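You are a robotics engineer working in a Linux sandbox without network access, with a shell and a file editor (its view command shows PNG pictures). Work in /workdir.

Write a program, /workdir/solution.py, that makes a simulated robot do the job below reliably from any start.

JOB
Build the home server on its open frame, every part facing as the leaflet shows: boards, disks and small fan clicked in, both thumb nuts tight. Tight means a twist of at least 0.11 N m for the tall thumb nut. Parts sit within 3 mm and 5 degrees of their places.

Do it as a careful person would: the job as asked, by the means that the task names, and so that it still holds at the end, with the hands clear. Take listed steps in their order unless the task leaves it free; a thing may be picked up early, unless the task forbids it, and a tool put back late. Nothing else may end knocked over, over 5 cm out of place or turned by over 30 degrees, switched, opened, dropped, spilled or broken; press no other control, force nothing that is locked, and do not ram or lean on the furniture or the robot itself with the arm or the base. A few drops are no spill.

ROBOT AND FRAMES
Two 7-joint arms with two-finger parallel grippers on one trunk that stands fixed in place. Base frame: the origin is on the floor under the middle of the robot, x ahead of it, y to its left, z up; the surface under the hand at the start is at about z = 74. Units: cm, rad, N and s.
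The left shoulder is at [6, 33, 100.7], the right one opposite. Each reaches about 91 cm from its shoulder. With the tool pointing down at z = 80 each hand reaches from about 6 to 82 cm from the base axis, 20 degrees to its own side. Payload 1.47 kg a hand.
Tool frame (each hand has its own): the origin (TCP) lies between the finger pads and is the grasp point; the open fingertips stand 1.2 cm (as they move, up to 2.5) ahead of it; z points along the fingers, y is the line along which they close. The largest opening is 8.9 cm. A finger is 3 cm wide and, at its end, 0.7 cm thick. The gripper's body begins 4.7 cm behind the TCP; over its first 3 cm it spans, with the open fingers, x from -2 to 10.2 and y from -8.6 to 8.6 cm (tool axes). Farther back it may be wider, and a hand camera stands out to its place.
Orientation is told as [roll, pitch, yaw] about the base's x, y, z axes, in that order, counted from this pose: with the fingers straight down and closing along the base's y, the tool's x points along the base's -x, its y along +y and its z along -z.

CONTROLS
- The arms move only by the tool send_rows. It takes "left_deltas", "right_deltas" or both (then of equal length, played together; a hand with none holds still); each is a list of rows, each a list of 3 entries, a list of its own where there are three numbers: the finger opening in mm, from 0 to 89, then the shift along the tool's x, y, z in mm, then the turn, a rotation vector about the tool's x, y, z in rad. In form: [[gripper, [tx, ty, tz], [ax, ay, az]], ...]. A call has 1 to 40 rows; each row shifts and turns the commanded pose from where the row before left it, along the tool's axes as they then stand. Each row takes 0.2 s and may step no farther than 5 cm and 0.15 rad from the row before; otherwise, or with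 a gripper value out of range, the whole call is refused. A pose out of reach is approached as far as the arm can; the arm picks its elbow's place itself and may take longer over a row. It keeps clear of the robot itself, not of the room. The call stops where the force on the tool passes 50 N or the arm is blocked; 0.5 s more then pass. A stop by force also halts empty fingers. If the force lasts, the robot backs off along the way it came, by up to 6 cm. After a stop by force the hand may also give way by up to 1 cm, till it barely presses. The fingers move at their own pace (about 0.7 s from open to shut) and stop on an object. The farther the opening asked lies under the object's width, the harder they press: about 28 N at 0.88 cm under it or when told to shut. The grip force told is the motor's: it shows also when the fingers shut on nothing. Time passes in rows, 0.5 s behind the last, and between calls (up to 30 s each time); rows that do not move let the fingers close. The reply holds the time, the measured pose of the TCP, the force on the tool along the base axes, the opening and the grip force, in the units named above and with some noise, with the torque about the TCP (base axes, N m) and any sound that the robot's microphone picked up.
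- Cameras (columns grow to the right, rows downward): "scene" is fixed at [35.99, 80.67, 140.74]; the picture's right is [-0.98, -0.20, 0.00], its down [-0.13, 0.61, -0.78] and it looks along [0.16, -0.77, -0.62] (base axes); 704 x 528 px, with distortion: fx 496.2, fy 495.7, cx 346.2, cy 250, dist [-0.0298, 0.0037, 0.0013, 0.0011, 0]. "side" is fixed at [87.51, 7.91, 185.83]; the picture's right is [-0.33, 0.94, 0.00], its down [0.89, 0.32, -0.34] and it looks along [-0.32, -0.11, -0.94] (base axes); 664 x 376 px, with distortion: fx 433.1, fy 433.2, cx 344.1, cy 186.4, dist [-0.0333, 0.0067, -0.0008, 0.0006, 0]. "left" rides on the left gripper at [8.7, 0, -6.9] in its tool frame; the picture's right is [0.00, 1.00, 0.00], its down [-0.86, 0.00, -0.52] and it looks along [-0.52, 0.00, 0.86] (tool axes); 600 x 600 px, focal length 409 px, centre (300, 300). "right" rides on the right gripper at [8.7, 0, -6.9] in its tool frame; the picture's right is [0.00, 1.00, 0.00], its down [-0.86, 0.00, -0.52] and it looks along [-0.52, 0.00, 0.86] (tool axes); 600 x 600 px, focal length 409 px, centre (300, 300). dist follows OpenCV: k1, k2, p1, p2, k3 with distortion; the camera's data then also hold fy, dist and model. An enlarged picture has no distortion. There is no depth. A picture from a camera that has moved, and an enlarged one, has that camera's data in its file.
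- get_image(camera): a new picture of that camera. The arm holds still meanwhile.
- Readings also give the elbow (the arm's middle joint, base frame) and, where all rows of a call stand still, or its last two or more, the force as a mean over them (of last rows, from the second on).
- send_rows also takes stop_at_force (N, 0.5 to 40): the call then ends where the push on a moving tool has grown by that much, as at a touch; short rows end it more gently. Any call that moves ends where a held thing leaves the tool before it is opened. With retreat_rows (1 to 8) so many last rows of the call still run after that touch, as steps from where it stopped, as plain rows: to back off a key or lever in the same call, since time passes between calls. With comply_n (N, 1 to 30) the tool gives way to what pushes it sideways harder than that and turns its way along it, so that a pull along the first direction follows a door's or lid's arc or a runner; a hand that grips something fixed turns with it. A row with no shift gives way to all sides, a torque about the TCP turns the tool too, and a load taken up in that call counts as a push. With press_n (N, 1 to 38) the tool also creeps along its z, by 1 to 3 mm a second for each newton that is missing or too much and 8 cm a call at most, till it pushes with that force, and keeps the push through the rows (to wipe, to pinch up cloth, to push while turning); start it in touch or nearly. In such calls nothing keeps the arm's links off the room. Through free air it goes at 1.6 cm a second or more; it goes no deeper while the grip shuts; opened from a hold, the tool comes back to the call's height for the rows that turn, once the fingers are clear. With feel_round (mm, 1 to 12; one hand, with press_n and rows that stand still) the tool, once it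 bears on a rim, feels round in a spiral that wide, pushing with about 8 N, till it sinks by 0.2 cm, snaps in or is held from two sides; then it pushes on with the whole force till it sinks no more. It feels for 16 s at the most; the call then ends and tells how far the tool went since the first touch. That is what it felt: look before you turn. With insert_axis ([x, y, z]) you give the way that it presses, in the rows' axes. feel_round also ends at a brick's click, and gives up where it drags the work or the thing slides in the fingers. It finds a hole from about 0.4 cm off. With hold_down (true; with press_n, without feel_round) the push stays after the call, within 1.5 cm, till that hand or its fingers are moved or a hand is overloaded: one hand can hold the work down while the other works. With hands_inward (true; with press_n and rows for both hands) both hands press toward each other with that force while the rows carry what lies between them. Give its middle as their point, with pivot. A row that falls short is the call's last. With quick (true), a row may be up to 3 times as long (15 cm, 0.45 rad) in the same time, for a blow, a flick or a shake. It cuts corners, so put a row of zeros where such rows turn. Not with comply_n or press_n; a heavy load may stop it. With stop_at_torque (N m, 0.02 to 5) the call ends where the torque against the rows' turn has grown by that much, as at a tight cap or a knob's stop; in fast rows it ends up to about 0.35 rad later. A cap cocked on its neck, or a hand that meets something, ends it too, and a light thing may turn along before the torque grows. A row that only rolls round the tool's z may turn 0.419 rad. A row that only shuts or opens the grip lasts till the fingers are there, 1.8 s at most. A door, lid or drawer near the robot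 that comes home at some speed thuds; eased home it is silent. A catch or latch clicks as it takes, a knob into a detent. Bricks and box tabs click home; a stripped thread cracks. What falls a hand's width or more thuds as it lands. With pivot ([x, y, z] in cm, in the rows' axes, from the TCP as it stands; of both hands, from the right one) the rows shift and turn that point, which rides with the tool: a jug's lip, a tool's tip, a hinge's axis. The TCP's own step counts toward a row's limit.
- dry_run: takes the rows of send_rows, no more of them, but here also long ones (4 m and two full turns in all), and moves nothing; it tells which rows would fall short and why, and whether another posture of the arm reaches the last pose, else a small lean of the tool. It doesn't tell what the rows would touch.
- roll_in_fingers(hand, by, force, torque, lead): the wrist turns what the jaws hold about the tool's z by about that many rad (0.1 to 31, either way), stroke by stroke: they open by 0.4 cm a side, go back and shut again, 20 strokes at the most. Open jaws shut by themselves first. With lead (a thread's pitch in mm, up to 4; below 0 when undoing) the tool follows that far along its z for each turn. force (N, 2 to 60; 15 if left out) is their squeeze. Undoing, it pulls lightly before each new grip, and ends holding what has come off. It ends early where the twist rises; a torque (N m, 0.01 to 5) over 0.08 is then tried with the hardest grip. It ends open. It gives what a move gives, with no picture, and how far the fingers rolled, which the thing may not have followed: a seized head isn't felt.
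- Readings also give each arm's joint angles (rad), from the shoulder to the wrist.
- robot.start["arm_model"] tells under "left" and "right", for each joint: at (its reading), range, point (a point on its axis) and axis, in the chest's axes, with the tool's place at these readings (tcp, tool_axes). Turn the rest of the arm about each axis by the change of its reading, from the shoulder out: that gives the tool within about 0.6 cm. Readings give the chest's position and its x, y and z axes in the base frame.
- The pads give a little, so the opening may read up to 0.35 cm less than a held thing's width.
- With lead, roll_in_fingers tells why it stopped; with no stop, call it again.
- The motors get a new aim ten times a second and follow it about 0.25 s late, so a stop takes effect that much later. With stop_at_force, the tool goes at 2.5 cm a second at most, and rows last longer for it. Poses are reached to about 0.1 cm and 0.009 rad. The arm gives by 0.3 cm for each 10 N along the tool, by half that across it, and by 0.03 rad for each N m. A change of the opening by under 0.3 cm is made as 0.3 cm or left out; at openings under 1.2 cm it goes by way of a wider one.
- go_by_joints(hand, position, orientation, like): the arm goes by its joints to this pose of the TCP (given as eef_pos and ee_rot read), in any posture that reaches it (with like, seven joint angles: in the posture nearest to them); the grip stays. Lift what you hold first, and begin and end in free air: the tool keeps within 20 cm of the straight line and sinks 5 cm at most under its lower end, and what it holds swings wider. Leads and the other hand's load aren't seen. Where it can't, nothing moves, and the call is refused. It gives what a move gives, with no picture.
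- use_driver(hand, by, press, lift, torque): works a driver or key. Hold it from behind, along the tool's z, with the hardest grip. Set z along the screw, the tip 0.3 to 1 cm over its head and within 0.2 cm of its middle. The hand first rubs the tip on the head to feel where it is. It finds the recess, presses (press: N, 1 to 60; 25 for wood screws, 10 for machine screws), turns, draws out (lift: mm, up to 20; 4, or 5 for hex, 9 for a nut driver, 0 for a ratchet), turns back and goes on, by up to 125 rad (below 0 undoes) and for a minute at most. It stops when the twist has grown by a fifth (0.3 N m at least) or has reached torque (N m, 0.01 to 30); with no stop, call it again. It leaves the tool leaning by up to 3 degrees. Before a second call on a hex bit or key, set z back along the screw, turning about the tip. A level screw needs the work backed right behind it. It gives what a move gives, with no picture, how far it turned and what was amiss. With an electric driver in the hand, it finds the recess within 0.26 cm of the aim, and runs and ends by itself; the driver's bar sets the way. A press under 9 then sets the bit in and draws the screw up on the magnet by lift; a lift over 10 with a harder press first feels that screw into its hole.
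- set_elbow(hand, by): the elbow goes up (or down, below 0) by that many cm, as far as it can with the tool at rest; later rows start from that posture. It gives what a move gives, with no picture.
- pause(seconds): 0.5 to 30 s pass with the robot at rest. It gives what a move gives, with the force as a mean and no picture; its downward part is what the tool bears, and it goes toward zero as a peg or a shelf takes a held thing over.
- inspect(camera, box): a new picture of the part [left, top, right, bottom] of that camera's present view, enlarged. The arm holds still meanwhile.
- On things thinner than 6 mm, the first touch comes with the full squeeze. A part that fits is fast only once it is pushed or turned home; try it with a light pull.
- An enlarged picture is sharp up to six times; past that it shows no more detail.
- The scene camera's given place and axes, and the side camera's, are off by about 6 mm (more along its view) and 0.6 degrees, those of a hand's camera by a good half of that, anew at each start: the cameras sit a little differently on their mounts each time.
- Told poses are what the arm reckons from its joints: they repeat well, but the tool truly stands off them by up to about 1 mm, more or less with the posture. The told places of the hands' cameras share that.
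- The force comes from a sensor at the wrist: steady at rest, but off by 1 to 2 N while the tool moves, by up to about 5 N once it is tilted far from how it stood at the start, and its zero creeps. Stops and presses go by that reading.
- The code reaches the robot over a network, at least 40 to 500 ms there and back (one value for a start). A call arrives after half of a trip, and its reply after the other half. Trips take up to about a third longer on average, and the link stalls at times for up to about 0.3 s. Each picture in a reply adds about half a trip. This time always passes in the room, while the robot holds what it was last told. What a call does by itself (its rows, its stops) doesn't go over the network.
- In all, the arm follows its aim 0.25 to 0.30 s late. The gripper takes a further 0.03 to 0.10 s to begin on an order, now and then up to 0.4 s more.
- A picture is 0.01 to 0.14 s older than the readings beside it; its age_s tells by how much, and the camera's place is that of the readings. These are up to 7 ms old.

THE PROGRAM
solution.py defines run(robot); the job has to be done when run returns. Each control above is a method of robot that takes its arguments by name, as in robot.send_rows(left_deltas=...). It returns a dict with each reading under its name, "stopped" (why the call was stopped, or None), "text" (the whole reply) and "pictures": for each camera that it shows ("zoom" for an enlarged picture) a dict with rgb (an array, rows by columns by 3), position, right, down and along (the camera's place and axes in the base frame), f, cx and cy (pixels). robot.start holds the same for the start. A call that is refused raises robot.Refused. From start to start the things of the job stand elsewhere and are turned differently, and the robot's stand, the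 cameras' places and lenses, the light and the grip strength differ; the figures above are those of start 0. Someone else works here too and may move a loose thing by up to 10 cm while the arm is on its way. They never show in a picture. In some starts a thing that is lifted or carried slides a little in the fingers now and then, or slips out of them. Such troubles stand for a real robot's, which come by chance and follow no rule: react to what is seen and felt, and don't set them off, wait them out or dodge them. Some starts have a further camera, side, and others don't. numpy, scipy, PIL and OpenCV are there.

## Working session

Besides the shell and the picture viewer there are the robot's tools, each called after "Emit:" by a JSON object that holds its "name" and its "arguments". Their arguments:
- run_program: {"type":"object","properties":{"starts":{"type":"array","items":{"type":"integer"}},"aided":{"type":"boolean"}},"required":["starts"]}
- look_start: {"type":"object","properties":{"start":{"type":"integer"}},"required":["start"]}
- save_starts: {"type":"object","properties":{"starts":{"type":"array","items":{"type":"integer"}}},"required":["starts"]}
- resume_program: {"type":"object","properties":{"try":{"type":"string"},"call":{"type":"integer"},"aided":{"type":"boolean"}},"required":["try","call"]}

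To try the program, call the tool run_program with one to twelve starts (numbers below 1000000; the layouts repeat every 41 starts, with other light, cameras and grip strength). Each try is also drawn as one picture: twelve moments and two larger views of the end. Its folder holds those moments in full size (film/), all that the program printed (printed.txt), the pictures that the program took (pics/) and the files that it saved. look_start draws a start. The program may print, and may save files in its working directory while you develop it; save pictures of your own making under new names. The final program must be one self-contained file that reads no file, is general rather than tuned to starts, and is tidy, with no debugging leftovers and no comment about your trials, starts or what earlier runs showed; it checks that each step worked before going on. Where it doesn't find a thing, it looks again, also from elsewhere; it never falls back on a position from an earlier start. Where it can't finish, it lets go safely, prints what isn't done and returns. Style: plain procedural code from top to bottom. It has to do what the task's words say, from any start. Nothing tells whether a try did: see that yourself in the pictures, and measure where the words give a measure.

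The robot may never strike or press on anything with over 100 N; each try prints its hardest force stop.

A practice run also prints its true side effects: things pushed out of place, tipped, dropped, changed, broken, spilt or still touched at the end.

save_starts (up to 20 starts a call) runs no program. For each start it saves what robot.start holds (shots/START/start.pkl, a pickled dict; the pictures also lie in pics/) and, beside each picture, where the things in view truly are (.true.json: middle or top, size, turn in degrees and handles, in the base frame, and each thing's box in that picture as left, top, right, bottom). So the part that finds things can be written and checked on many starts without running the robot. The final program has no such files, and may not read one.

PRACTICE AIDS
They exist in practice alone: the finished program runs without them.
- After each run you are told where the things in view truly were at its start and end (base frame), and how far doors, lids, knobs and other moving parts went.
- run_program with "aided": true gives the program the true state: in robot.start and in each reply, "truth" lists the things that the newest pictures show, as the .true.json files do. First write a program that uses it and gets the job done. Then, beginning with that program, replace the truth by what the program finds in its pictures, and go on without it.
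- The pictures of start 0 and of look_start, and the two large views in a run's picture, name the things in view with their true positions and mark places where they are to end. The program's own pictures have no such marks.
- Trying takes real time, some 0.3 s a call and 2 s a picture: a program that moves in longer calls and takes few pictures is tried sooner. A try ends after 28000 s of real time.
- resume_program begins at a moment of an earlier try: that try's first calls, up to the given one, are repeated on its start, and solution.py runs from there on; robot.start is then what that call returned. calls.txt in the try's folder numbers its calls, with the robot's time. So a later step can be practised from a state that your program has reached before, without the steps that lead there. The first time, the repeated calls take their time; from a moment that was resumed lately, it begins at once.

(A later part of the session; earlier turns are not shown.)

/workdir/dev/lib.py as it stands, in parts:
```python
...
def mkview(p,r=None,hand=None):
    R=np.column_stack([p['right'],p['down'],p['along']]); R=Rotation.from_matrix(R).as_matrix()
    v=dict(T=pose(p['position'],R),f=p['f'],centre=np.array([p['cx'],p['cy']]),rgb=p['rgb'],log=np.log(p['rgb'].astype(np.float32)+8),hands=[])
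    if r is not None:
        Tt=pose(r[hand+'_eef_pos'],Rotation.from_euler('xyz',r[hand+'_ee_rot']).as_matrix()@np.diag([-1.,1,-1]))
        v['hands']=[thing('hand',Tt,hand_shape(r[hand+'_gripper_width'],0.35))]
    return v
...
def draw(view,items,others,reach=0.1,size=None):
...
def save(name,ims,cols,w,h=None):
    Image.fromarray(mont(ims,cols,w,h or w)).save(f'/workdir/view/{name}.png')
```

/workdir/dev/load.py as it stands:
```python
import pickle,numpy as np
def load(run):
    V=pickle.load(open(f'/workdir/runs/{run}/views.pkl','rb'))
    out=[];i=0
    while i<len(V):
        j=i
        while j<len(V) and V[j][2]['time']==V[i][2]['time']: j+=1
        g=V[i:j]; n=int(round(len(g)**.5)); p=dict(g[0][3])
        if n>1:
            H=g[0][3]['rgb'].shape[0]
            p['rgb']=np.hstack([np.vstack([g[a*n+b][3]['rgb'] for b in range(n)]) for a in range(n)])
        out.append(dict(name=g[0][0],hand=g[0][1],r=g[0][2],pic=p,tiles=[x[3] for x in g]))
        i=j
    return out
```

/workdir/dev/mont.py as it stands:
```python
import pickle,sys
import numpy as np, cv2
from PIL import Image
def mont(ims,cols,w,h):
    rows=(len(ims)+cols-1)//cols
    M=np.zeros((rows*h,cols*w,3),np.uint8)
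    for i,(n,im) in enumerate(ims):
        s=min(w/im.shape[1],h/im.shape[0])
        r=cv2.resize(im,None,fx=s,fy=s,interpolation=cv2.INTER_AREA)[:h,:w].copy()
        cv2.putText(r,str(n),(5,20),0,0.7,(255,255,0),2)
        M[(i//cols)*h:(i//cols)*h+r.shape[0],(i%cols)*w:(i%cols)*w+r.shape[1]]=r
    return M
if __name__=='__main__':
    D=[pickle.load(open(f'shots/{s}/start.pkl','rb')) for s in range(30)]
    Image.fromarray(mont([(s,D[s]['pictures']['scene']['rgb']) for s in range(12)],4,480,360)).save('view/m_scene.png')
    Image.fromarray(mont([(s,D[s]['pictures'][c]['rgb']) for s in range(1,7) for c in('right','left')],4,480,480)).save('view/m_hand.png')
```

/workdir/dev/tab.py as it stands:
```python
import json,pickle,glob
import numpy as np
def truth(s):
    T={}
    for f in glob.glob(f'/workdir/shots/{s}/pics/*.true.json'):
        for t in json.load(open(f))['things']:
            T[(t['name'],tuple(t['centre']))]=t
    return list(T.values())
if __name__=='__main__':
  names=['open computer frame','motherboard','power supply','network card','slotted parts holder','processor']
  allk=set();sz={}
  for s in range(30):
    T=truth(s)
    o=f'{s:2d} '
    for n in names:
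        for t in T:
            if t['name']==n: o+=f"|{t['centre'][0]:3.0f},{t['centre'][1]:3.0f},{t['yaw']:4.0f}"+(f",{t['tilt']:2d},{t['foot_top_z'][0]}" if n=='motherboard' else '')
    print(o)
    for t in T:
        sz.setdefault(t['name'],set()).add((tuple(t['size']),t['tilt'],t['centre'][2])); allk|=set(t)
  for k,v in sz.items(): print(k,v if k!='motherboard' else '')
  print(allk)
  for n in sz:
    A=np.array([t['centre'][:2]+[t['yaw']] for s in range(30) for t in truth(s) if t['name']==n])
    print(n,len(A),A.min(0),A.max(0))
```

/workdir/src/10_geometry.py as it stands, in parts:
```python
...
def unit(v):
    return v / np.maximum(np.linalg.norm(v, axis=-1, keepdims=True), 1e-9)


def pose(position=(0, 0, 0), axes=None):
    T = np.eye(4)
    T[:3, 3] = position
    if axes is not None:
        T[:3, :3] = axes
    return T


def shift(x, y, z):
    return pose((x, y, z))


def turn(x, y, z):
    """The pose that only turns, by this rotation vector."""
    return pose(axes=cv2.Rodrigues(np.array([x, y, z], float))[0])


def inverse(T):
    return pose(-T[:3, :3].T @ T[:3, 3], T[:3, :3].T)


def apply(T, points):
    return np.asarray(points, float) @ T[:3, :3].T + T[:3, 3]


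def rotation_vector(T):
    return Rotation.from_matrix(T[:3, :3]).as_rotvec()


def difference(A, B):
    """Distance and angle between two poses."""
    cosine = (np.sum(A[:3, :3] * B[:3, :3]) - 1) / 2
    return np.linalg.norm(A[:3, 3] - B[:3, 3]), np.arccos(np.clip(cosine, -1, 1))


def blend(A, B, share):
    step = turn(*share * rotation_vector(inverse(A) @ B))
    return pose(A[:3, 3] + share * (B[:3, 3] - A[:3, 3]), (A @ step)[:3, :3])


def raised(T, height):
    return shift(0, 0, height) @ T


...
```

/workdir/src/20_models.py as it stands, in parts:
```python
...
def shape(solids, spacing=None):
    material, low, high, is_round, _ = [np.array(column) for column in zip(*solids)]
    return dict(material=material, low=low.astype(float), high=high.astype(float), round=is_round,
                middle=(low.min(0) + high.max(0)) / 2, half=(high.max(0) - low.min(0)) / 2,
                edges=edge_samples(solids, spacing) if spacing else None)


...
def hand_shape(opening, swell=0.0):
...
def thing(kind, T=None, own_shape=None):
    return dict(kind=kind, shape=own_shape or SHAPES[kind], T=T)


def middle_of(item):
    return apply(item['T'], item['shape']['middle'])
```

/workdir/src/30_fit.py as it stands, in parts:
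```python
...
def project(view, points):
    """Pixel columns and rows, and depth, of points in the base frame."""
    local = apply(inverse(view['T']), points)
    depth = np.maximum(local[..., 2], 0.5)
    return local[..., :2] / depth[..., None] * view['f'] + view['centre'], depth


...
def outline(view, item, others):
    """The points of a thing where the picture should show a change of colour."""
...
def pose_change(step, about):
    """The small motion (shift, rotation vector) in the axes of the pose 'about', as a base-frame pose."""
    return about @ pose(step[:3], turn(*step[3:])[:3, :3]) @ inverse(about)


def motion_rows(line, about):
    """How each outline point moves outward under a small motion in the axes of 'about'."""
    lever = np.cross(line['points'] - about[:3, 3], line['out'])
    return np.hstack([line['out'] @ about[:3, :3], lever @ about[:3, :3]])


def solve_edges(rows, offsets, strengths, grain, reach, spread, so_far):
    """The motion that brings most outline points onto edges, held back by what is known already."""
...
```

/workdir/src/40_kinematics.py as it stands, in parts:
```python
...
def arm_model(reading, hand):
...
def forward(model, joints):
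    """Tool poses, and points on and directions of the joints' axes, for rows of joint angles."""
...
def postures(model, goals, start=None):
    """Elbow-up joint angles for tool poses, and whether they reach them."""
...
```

View /workdir/view/a.png

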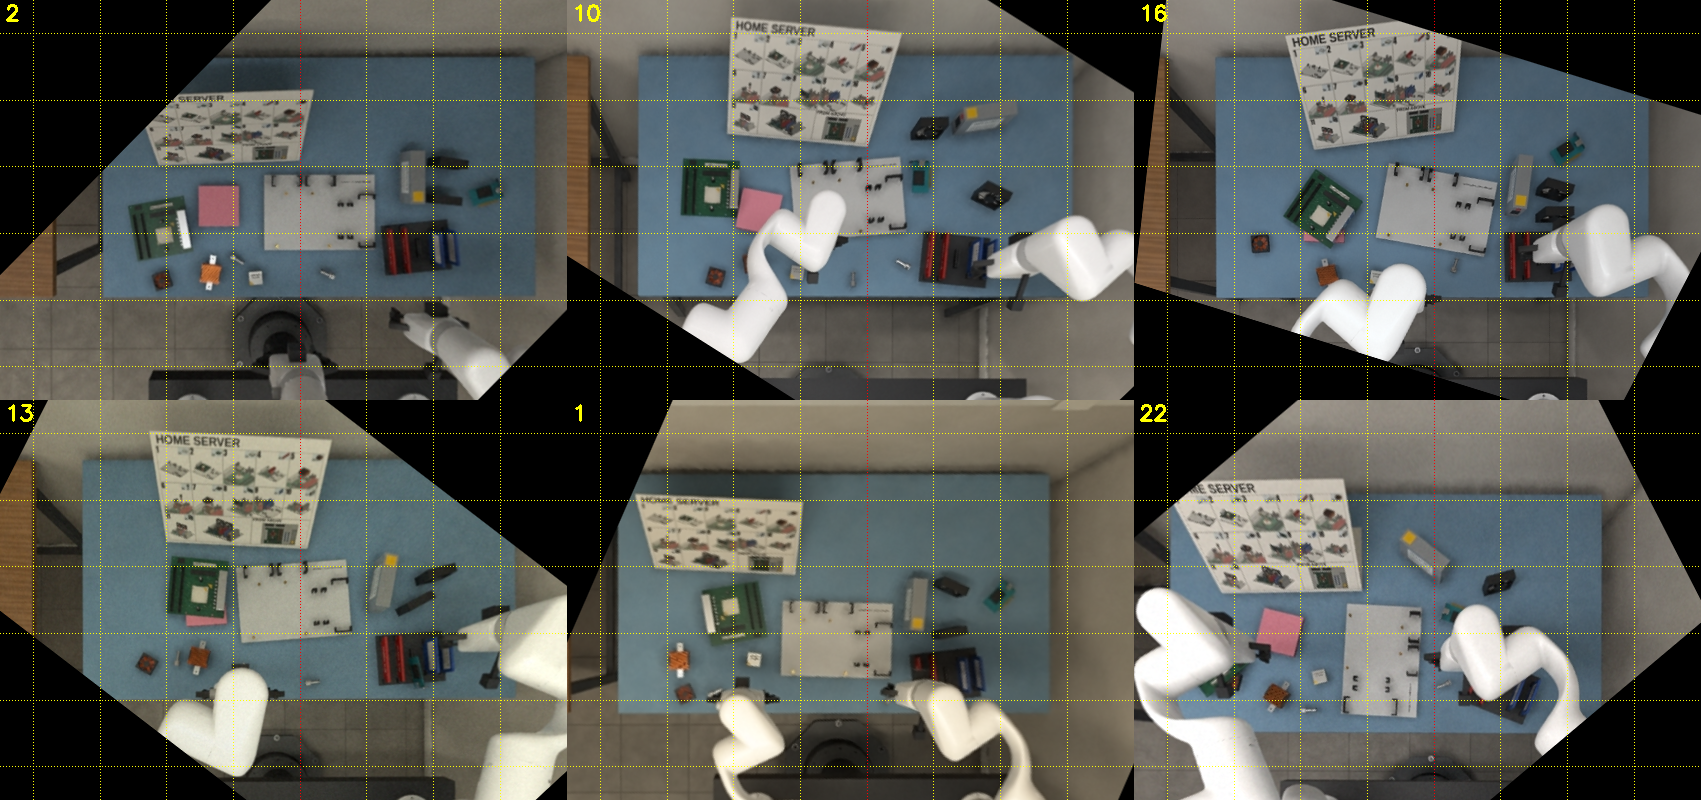

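```bash
cd /workdir/dev && cat >> lib.py <<'E'
def undist(p):
    K=np.array([[p['f'],0,p['cx']-.5],[0,p.get('fy',p['f']),p['cy']-.5],[0,0,1]]); K2=K.copy(); K2[1,1]=p['f']
    q=dict(p); q['rgb']=cv2.undistort(p['rgb'],K,np.array(p.get('dist',[0]*5),float),None,K2); return q
def start_of(s): return pickle.load(open(f'/workdir/shots/{s}/start.pkl','rb'))
E
cat > t6.py <<'E'
from refine import *
ims=[]
for s,ysk,(x,y,yaw) in ((10,-35,(87,21,-95)),(13,-38,(86,19,-92)),(16,None,(88,15,-83)),(1,None,(78.5,43,-92)),(2,-47,(81.5,21,-88))):
    S=start_of(s); V=[mkview(undist(S['pictures'][c])) for c in ('side','scene')]
    c=V[0]['T'][:3,3]
    if ysk: print('wall',c[1]+(ysk-c[1])*c[2]/(c[2]-74))
    it=thing('x',shift(x,y,74)@turn(0,0,np.radians(yaw))@turn(-0.5,0,0),shape(box('cream',21,(0,0.3),(0,29.7)),0.5))
    print(fit(it,V,[],[2,2,.5,.2,.2,.1],about=it['T'],reaches=(4,3,2,1.5,1,.7,.5)),it['T'][:3,3],np.degrees(np.arccos(it['T'][2,2])))
    if s in (10,1): ims+=[(s,draw(v,[it],[],0.5)) for v in V]
save('a',ims,2,700,450)
E
python3 t6.py
```

```text
wall -73.13409961685824
1.0 [86.64  21.713 74.923] 31.078590756718903
wall -75.12030934176993
0.9897959183673469 [86.114 19.041 74.932] 31.122339401029087
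0.7523809523809524 [87.424 15.127 74.984] 30.183102715001745
0.0 [78.5 43.  74. ] 28.647889756541154
wall -87.21819085487078
1.0 [81.075 21.365 74.447] 30.952615610535616
```

View /workdir/view/a.png

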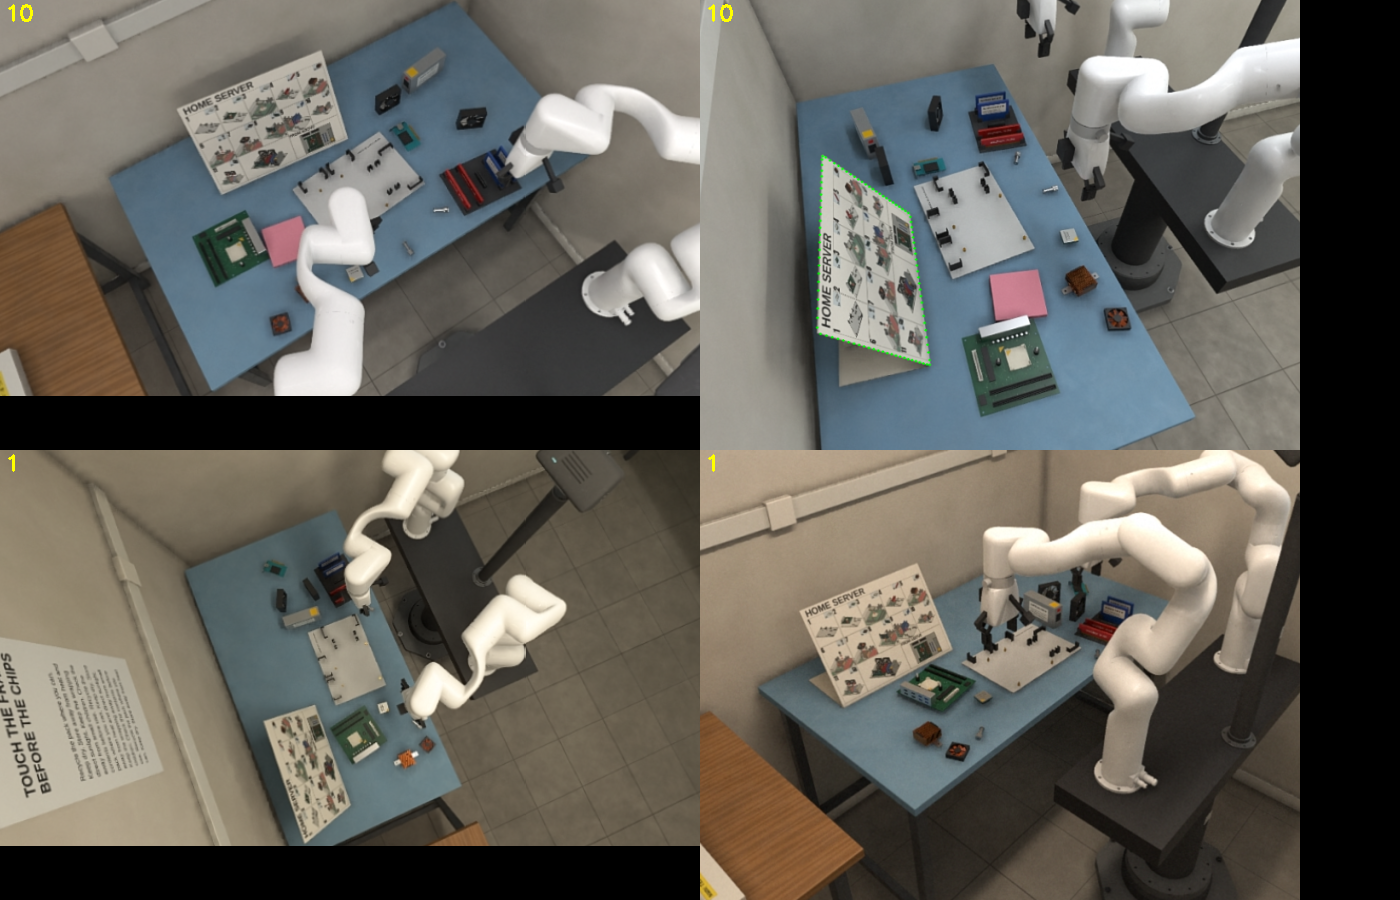

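```bash
cd /workdir
cat > src/45_clearance.py <<'E'


# ---------------------------------------------------------------- keeping clear of things

def box_gaps(poses, first, second):
    """The least gap between two sets of boxes (middles, halves), for poses of the first in the second."""
    axes, own = np.broadcast_to(np.eye(3), (len(poses), 3, 3)), poses[:, :3, :3].transpose(0, 2, 1)
    crossed = np.cross(axes[:, :, None], own[:, None]).reshape(-1, 9, 3)
    axes = np.concatenate([axes, own, unit(crossed + 1e-7)], 1)
    own = axes @ poses[:, :3, :3]
    apart = (own @ first[0].T + axes @ poses[:, :3, 3:])[..., None] - (axes @ second[0].T)[:, :, None]
    reach = (np.abs(own) @ first[1].T)[..., None] + (np.abs(axes) @ second[1].T)[:, :, None]
    return (np.abs(apart) - reach).max(1).min((1, 2))


def clearance(form, poses, things, enough=3.0):
    """For each pose of a shape, its gap to the nearest of the things; below 0 they overlap."""
    poses = np.asarray(poses).reshape(-1, 4, 4)
    least = np.full(len(poses), enough)
    for item in things:
        local, pair = inverse(item['T']) @ poses, (form, item['shape'])
        rough = box_gaps(local, *[(each['middle'][None], each['half'][None]) for each in pair])
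        near = np.flatnonzero((rough < least) & (least > -0.3))
        boxes = [((each['high'] + each['low']) / 2, (each['high'] - each['low']) / 2) for each in pair]
        for some in np.array_split(near, len(near) // 200 + 1) if len(near) else []:
            least[some] = np.minimum(least[some], box_gaps(local[some], *boxes))
    return least


def corners(form):
    """The corners of all of a shape's boxes."""
    ends = np.array(np.meshgrid([0, 1], [0, 1], [0, 1])).reshape(3, -1).T
    return np.where(ends[:, None], form['high'], form['low']).reshape(-1, 3)
E
cat > src/50_motion.py <<'E'


# ---------------------------------------------------------------- moving the arms

HANDS = ('left', 'right')
OPEN = 8.9
CEILING = TABLE + 10.5


class Trouble(Exception):
    """A step did not go as it should."""


def other_hand(hand):
    return HANDS[hand == 'left']


def tool(job, hand):
    axes = Rotation.from_euler('xyz', job['now'][hand + '_ee_rot']).as_matrix() @ TOOL_DOWN
    return pose(job['now'][hand + '_eef_pos'], axes)


def joints_of(job, hand):
    return np.array(job['now'][hand + '_joint angles'])


def opening_of(job, hand):
    return job['now'][hand + '_gripper_width']


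def take_in(job, reply):
    """Notes a reply's readings and sounds, and moves held things along with the hands."""
    job['now'].update(reply)
    job['clicks'] += 'click' in reply['text'].lower()
    for hand in HANDS:
        if job[hand]['held']:
            job[hand]['held']['T'] = tool(job, hand) @ job[hand]['in hand']
    return reply


def obstacles(job, hand, apart_from=()):
    """All that this hand, with what it holds, must keep clear of."""
    skipped = [job[hand]['held'], *apart_from]
    return [item for item in job['things'] + job['bounds'] if not any(item is each for each in skipped)]


def room_for(job, hand, poses, things):
    """The gap between the things and the hand with its load, for each pose."""
    arm, poses = job[hand], np.asarray(poses)
    gaps = clearance(hand_shape(opening_of(job, hand)), poses, things)
    if arm['held']:
        gaps = np.minimum(gaps, clearance(arm['held']['shape'], poses @ arm['in hand'], things))
    return gaps


def steps_between(start, goal, step):
    distance, angle = difference(start, goal)
    count = int(np.ceil(max(distance / step, angle / min(0.14, 0.04 * step + 0.02), 1e-6)))
    return [blend(start, goal, (k + 1) / count) for k in range(count)]


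def play(job, hand, poses, **options):
    """Sends one row for each pose, beginning where the tool is now."""
    before, rows = tool(job, hand), []
    for after in poses:
        change, before = inverse(before) @ after, after
        rows.append([10 * job[hand]['asked'], list(10 * change[:3, 3]), list(rotation_vector(change))])
    for first in range(0, len(rows), 40):
        reply = take_in(job, job['robot'].send_rows(**{hand + '_deltas': rows[first:first + 40]}, **options))
        if reply['stopped']:
            break
    return reply


def move(job, hand, *goals, step=3.0, **options):
    """Goes straight from goal to goal, by 'step' cm in each row."""
    poses = [tool(job, hand)]
    for goal in goals:
        poses += steps_between(poses[-1], goal, step)
    return play(job, hand, poses[1:], **options)


def set_fingers(job, hand, opening):
    if abs(opening - job[hand]['asked']) > 0.05:
        job[hand]['asked'] = float(np.clip(opening, 0, OPEN))
        play(job, hand, [tool(job, hand)])
    return opening_of(job, hand)


def swing(job, hand, goal, like):
    angles = Rotation.from_matrix(goal[:3, :3] @ TOOL_DOWN).as_euler('xyz')
    return take_in(job, job['robot'].go_by_joints(hand=hand, position=list(goal[:3, 3]), orientation=list(angles),
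                                                  like=list(like)))


def lifted(job, hand, T, extra):
    """A pose over the given one from which the hand and its load pass over everything on the table."""
    arm = job[hand]
    points = corners(hand_shape(opening_of(job, hand)))
    if arm['held']:
        points = np.vstack([points, apply(arm['in hand'], corners(arm['held']['shape']))])
    T = raised(T, max(CEILING + extra - apply(T, points)[:, 2].min(), 0))
    inward = unit((arm['model']['points'][0] - T[:3, 3]) * [1, 1, 0])
    options = np.array([shift(*inward * distance) @ T for distance in (0, 1, 2, 3.5, 5, 8, 12, 18, -4, -8)])
    joints, reached = postures(arm['model'], options)
    best = np.argmax(reached & (room_for(job, hand, options, job['bounds']) > 1.5))
    return options[best], joints[best]


def route(job, hand, goal):
    """Poses over the start and over the goal, and postures between them, such that the swing is clear."""
    model, here = job[hand]['model'], tool(job, hand)
    cover = thing('cover', np.eye(4), shape(box('unknown', (job['table'][0] - 5, 200), 200, (0, CEILING - 1.5))))
    for extra in (0, 3, 7, 12, 18):
        (leave, _), (arrive, last) = lifted(job, hand, here, extra), lifted(job, hand, goal, extra)
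        first = postures(model, [leave], joints_of(job, hand))[0][0]
        for tuck in (0, 0.3, 0.6):
            share = np.linspace(0, 1, 25)[:, None]
            joints = first + share * (last - first) + tuck * np.sin(np.pi * share) * [0, -1, 0, 0.8, 0, 0.2, 0]
            if room_for(job, hand, forward(model, joints)[0], job['bounds'] + [cover]).min() > 0.3:
                return leave, joints[[8, 16, 24] if tuck else [12, 24] if abs(last - first)[0] > 1 else [24]], arrive
    raise Trouble('there is no clear way for the %s arm' % hand)


def travel(job, hand, goal):
    """Brings the tool to a pose in free air, over the things on the table."""
    arm, here = job[hand], tool(job, hand)
    park(job, other_hand(hand), unless_far_from=goal)
    near = np.abs(postures(arm['model'], [goal])[0][0] - joints_of(job, hand)).max() < 0.7
    if near and room_for(job, hand, steps_between(here, goal, 1.0), obstacles(job, hand)).min() > 1.5:
        reply = move(job, hand, goal)
    else:
        leave, joints, arrive = route(job, hand, goal)
        if difference(here, leave)[0] > 0.3:
            move(job, hand, leave)
        for T, like in zip([*forward(arm['model'], joints)[0][:-1], arrive], joints):
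            reply = swing(job, hand, T, like)
        if difference(arrive, goal)[0] > 0.3:
            reply = move(job, hand, goal)
    arm['parked'] = False
    if difference(tool(job, hand), goal)[0] > 1.5:
        raise Trouble('the %s arm did not get through (%s)' % (hand, reply['stopped']))


def park(job, hand, unless_far_from=None):
    """Folds an empty arm up, out of the other's way."""
    arm = job[hand]
    if arm['parked'] or arm['held']:
        return
    side = 1 if hand == 'left' else -1
    rest = pose(arm['model']['points'][0] + [24, side * 9, 6], turn(0, 0, np.pi + side * 0.35)[:3, :3] @ TOOL_DOWN)
    arm['parked'], partner = True, job[other_hand(hand)]
    was_parked, partner['parked'] = partner['parked'], True
    travel(job, hand, rest)
    arm['parked'], partner['parked'] = True, was_parked
E
```

```text
(no output)
```

```bash
cd /workdir && python3 - <<'E'
p='src/50_motion.py'; s=open(p).read()
a=s.index("def travel(")
s=s[:a]+'''def go(job, hand, goal):
    """Brings the tool to a pose in free air: straight if it is near, else over the things on the table."""
    arm, here = job[hand], tool(job, hand)
    near = np.abs(postures(arm['model'], [goal])[0][0] - joints_of(job, hand)).max() < 0.7
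    if near and room_for(job, hand, steps_between(here, goal, 1.0), obstacles(job, hand)).min() > 1.0:
        reply = move(job, hand, goal)
    else:
        leave, joints, arrive = route(job, hand, goal)
        if difference(here, leave)[0] > 0.3:
            move(job, hand, leave)
        for T, like in zip([*forward(arm['model'], joints)[0][:-1], arrive], joints):
            reply = swing(job, hand, T, like)
        if difference(arrive, goal)[0] > 0.3:
            reply = move(job, hand, goal)
    if difference(tool(job, hand), goal)[0] > 1.5:
        raise Trouble('the %s arm did not get through (%s)' % (hand, reply['stopped']))


def resting_place(job, hand):
    side = 1 if hand == 'left' else -1
    return pose(job[hand]['model']['points'][0] + [25, side * 6, 6], turn(0, 0, np.pi)[:3, :3] @ TOOL_DOWN)


def park(job, hand):
    """Folds an empty arm up, out of the other's way."""
    if not job[hand]['held'] and difference(tool(job, hand), resting_place(job, hand))[0] > 2:
        go(job, hand, resting_place(job, hand))


def travel(job, hand, goal):
    park(job, other_hand(hand))
    go(job, hand, goal)
'''
open(p,'w').write(s)
E
cat > src/55_looking.py <<'E'


# ---------------------------------------------------------------- looking with the hand cameras

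PICTURE_SIZE = 600
CAMERA_SLANT = 0.543


def camera_pose(told):
    axes = Rotation.from_matrix(np.column_stack([told['right'], told['down'], told['along']]))
    return pose(told['position'], axes.as_matrix())


def make_view(job, told, hand=None):
    """A picture without distortion, with its camera's pose and the hands that may hide parts of it."""
    rgb = told['rgb']
    if told.get('dist') is not None:
        lens = [[told['f'], 0, told['cx'] - 0.5], [0, told.get('fy', told['f']), told['cy'] - 0.5], [0, 0, 1]]
        plain = [lens[0], [0, told['f'], told['cy'] - 0.5], lens[2]]
        rgb = cv2.undistort(rgb, np.array(lens), np.array(told['dist'], float), None, np.array(plain))
    hands = [thing('hand', tool(job, each), hand_shape(opening_of(job, each), 0.3)) for each in HANDS]
    return dict(T=camera_pose(told) @ (job[hand]['mount'] if hand else np.eye(4)), f=told['f'], rgb=rgb, hands=hands,
                centre=np.array([told['cx'], told['cy']]), log=np.log(rgb.astype(np.float32) + 8))


def picture(job, hand, points=None, border=1.5):
    """A hand camera's picture, enlarged to show these points with a border (cm) round them."""
    if points is None:
        return make_view(job, job['robot'].get_image(camera=hand)['pictures'][hand], hand)
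    lens = dict(job[hand]['lens'], T=tool(job, hand) @ job[hand]['camera'] @ job[hand]['mount'])
    pixels, depth = project(lens, points)
    rim = (border * lens['f'] / depth)[:, None]
    low, high = np.clip([(pixels - rim).min(0), (pixels + rim).max(0)], 0, PICTURE_SIZE)
    size = int(np.clip((high - low).max(), 110, PICTURE_SIZE))
    left, top = np.clip((low + high - size) / 2, 0, PICTURE_SIZE - size).astype(int).tolist()
    reply = job['robot'].inspect(camera=hand, box=[left, top, left + size, top + size])
    return make_view(job, reply['pictures']['zoom'], hand)


def aimed(job, hand, target, distance, heading, slant):
    """The tool pose whose camera looks at the target, slanting from the vertical toward the heading."""
    T = turn(0, 0, heading) @ turn(0, CAMERA_SLANT - slant, 0) @ pose(axes=TOOL_DOWN)
    return pose(target - apply(T @ job[hand]['camera'], [0, 0, distance])) @ T


def vantages(job, hand, target, distance):
    """Headings from which a hand can look at the target, with the tool pose for each."""
    found = {}
    for slant in (0.55, 0.3, 0.8, 0.05):
        headings = [heading for heading in range(0, 360, 30) if heading not in found]
        poses = [aimed(job, hand, target, distance, np.radians(heading), slant) for heading in headings]
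        if poses:
            joints, reached = postures(job[hand]['model'], poses)
            reached &= (joints[:, 3] > 0.8) & (room_for(job, hand, poses, obstacles(job, hand)) > 2.5)
            found.update({heading: T for heading, T, good in zip(headings, poses, reached) if good})
    return found


def settle(job):
    return take_in(job, job['robot'].pause(seconds=0.5))


def calibrate(job, hand, item):
    """Finds how the camera really sits on a hand, from pictures of one thing taken from all round."""
    toward = (job[hand]['model']['points'][0] - middle_of(item)) * [1, 1, 0]
    places = vantages(job, hand, middle_of(item) + unit(toward) * max(np.linalg.norm(toward) - 58, 0), 30)
    order = sorted(places, key=lambda heading: postures(job[hand]['model'], [places[heading]])[0][0, 6])
    views = []
    for heading in order[1::max(len(order) // 4, 1)]:
        travel(job, hand, places[heading])
        settle(job)
        views.append(picture(job, hand))
    about, so_far = pose(middle_of(item)), np.zeros(12)
    spread = [0.35] * 3 + [0.007] * 3 + [1.5, 1.5, 0.01, 0.001, 0.001, 0.1]
    for reach in (1.6, 1.2, 0.9, 0.6, 0.4, 0.3, 0.2, 0.2):
        lines = [outline(view, item, job['things']) for view in views]
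        offsets, strengths = [np.vstack(part) for part in zip(*map(find_edges, views, lines, [reach] * len(views)))]
        rows = np.vstack([np.hstack([-motion_rows(line, view['T']), motion_rows(line, about)])
                          for view, line in zip(views, lines)])
        grain = np.concatenate([0.6 / line['scale'] + 0.008 for line in lines])
        step = solve_edges(rows, offsets, strengths, grain, reach, spread, so_far)[0]
        so_far += step
        item['T'] = pose_change(step[6:], about) @ item['T']
        change = pose_change(step[:6], np.eye(4))
        job[hand]['mount'] = job[hand]['mount'] @ change
        for view in views:
            view['T'] = view['T'] @ change
E
cat > src/80_survey.py <<'E'


# ---------------------------------------------------------------- taking stock

SURVEY = [((58, 10), 0, 28, 52), ((56, 50), 40, 32, 54), ((60, 50), 130, 22, 48), ((62, 10), 180, 15, 46)]


def set_bounds(job, front, right, left):
    """The table, and the walls that may stand close to its ends."""
    job['table'] = (front, right, left)
    solids = [box('unknown', (front, 200), (right, left), (0, TABLE)),
              box('unknown', (-50, 200), (right - 50, right - 9), (0, 250)),
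              box('unknown', (-50, 200), (left + 9, left + 50), (0, 250))]
    job['bounds'] = [thing('room', np.eye(4), shape(each)) for each in solids]


def begin(robot):
    job = dict(robot=robot, now=dict(robot.start), things=[], clicks=0)
    for hand in HANDS:
        told = robot.start['pictures'][hand]
        job[hand] = dict(model=arm_model(robot.start, hand), held=None, asked=OPEN, mount=np.eye(4),
                         camera=inverse(tool(job, hand)) @ camera_pose(told),
                         lens=dict(f=told['f'], centre=np.array([told['cx'], told['cy']])))
    set_bounds(job, 25, -55, 65)
    return job


def survey_views(job):
    """Pictures of the whole table from high up."""
    for hand in HANDS:
        here = tool(job, hand)
        move(job, hand, pose(resting_place(job, hand)[:3, 3] + [8, 0, 0], here[:3, :3]), step=4.5)
    views = []
    for hand, side in zip(HANDS, (1, -1)):
        for (x, y), heading, slant, distance in SURVEY[::-1]:
            travel(job, hand, aimed(job, hand, np.array([x, side * y, TABLE]), distance,
                                    side * np.radians(heading), np.radians(slant)))
            views.append(picture(job, hand))
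    return views
E
cat > dev/build.py <<'E'
#!/usr/bin/env python3
# usage: build.py [tail files...]  -> /workdir/solution.py
import glob,sys
s=''.join(open(f).read() for f in sorted(glob.glob('/workdir/src/*.py')))
for f in sys.argv[1:]: s+='\n\n'+open(f).read()
open('/workdir/solution.py','w').write(s); compile(s,'solution.py','exec'); print(len(s.splitlines()),'lines')
E
cat > dev/aid.py <<'E'
import pickle
np.set_printoptions(precision=2,suppress=True,linewidth=200)
KIND={'open computer frame':'frame','motherboard':'board','processor':'processor','red memory stick':'memory','copper cooler':'cooler','tall thumb nut':'nut','small orange fan':'small fan','network card':'card','blue disk':'disk','power supply':'power supply','large case fan':'large fan','slotted parts holder':'holder'}
def from_truth(T):
    out=[]
    for t in T:
        k=KIND.get(t['name'])
        if not k: continue
        R=turn(0,0,np.radians(t['yaw']))
        if k=='nut' or (k=='card' and t['tilt']>45): R=R@turn(np.pi/2,0,0)
        it=thing(k,R); it['T']=pose(np.array(t['centre'])-R[:3,:3]@it['shape']['middle'],R[:3,:3])
        out.append(it)
    return out
def slim(v): return {k:x for k,x in v.items() if k not in('log','classes')}
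E
cat > dev/x1.py <<'E'
def run(robot):
    job=begin(robot)
    V=survey_views(job)
    job['things']=from_truth(robot.start['truth'])
    f=[t for t in job['things'] if t['kind']=='frame'][0]
    print(len(job['things']),job['now']['time'])
    for h in HANDS[::-1]:
        calibrate(job,h,f); print(h,job[h]['mount'][:3,3],rotation_vector(job[h]['mount'])*1000,f['T'][:3,3],round(np.degrees(rotation_vector(f['T'])[2]),2))
    print(job['now']['time'])
    pickle.dump(dict(views=[slim(v) for v in V],mount={h:job[h]['mount'] for h in HANDS}),open('survey.pkl','wb'))
E
python3 dev/build.py dev/aid.py dev/x1.py
cat > dev/fake.py <<'E'
# kinematic stand-in for the robot, to catch slips in the code before a real try
from lib import *
class Fake:
    class Refused(Exception): pass
    def __init__(s,n):
        s.start=start_of(n); s.start['truth']=truth(n); s.r=dict(s.start); s.m={h:arm_model(s.start,h) for h in HANDS}; s.n=0
        s.cam={h:inverse(tool(dict(now=s.r),h))@camera_pose(s.start['pictures'][h]) for h in HANDS}
    def _set(s,h,T,q):
        q,ok=postures(s.m[h],[T],q)
        if not ok[0]: print('FAKE unreachable',h,T[:3,3],q)
        s.r[h+'_eef_pos']=list(T[:3,3]); s.r[h+'_ee_rot']=list(Rotation.from_matrix(T[:3,:3]@TOOL_DOWN).as_euler('xyz')); s.r[h+'_joint angles']=list(q[0])
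    def send_rows(s,**k):
        for h in HANDS:
            for g,t,a in k.get(h+'_deltas',[]):
                assert np.linalg.norm(t)<=50 and np.linalg.norm(a)<=0.15,(t,a)
                s._set(h,tool(dict(now=s.r),h)@pose(np.array(t)/10,turn(*a)[:3,:3]),np.array(s.r[h+'_joint angles'])); s.r[h+'_gripper_width']=g/10; s.r['time']+=.2
        s.r['time']+=.5; return dict(s.r,text='',stopped=None)
    def go_by_joints(s,hand,position,orientation,like):
        s._set(hand,pose(position,Rotation.from_euler('xyz',orientation).as_matrix()@TOOL_DOWN),np.array(like)); s.r['time']+=2; return dict(s.r,text='',stopped=None)
    def pause(s,seconds): return dict(s.r,text='',stopped=None)
    def get_image(s,camera):
        T=tool(dict(now=s.r),camera)@s.cam[camera]; p=dict(s.start['pictures'][camera],position=T[:3,3],right=T[:3,0],down=T[:3,1],along=T[:3,2])
        return dict(pictures={camera:p,'zoom':p},text='')
    def inspect(s,camera,box): return s.get_image(camera)
if __name__=='__main__':
    exec(open('/workdir/solution.py').read())
    for n in sys.argv[1:]: run(Fake(int(n)))
E
cd dev && python3 fake.py 0 1 10; rm -f survey.pkl
```

```text
787 lines
16 25.999999999999986
right [-0.37 -0.54 -0.18] [ 6.4  -0.17  2.8 ] [59.25 -4.46 74.13] -94.26
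left [ 0.08 -0.41 -0.69] [13.63  3.73  2.28] [59.76 -4.63 74.13] -89.25
44.09999999999998
16 25.999999999999986
right [ 0.38 -0.12 -0.99] [-11.53   7.65   2.47] [57.32  9.51 74.12] -89.24
left [ 0.28 -0.17  0.74] [ 4.84  2.46 -0.37] [56.98  9.71 74.12] -87.07
44.09999999999998
15 25.999999999999986
right [-0.11 -0.39 -0.46] [0.68 0.86 1.43] [69.18  7.09 74.12] -84.6
left [-0.09 -0.27  0.31] [5.84 1.39 1.3 ] [68.96  6.07 74.13] -84.54
43.89999999999998
```

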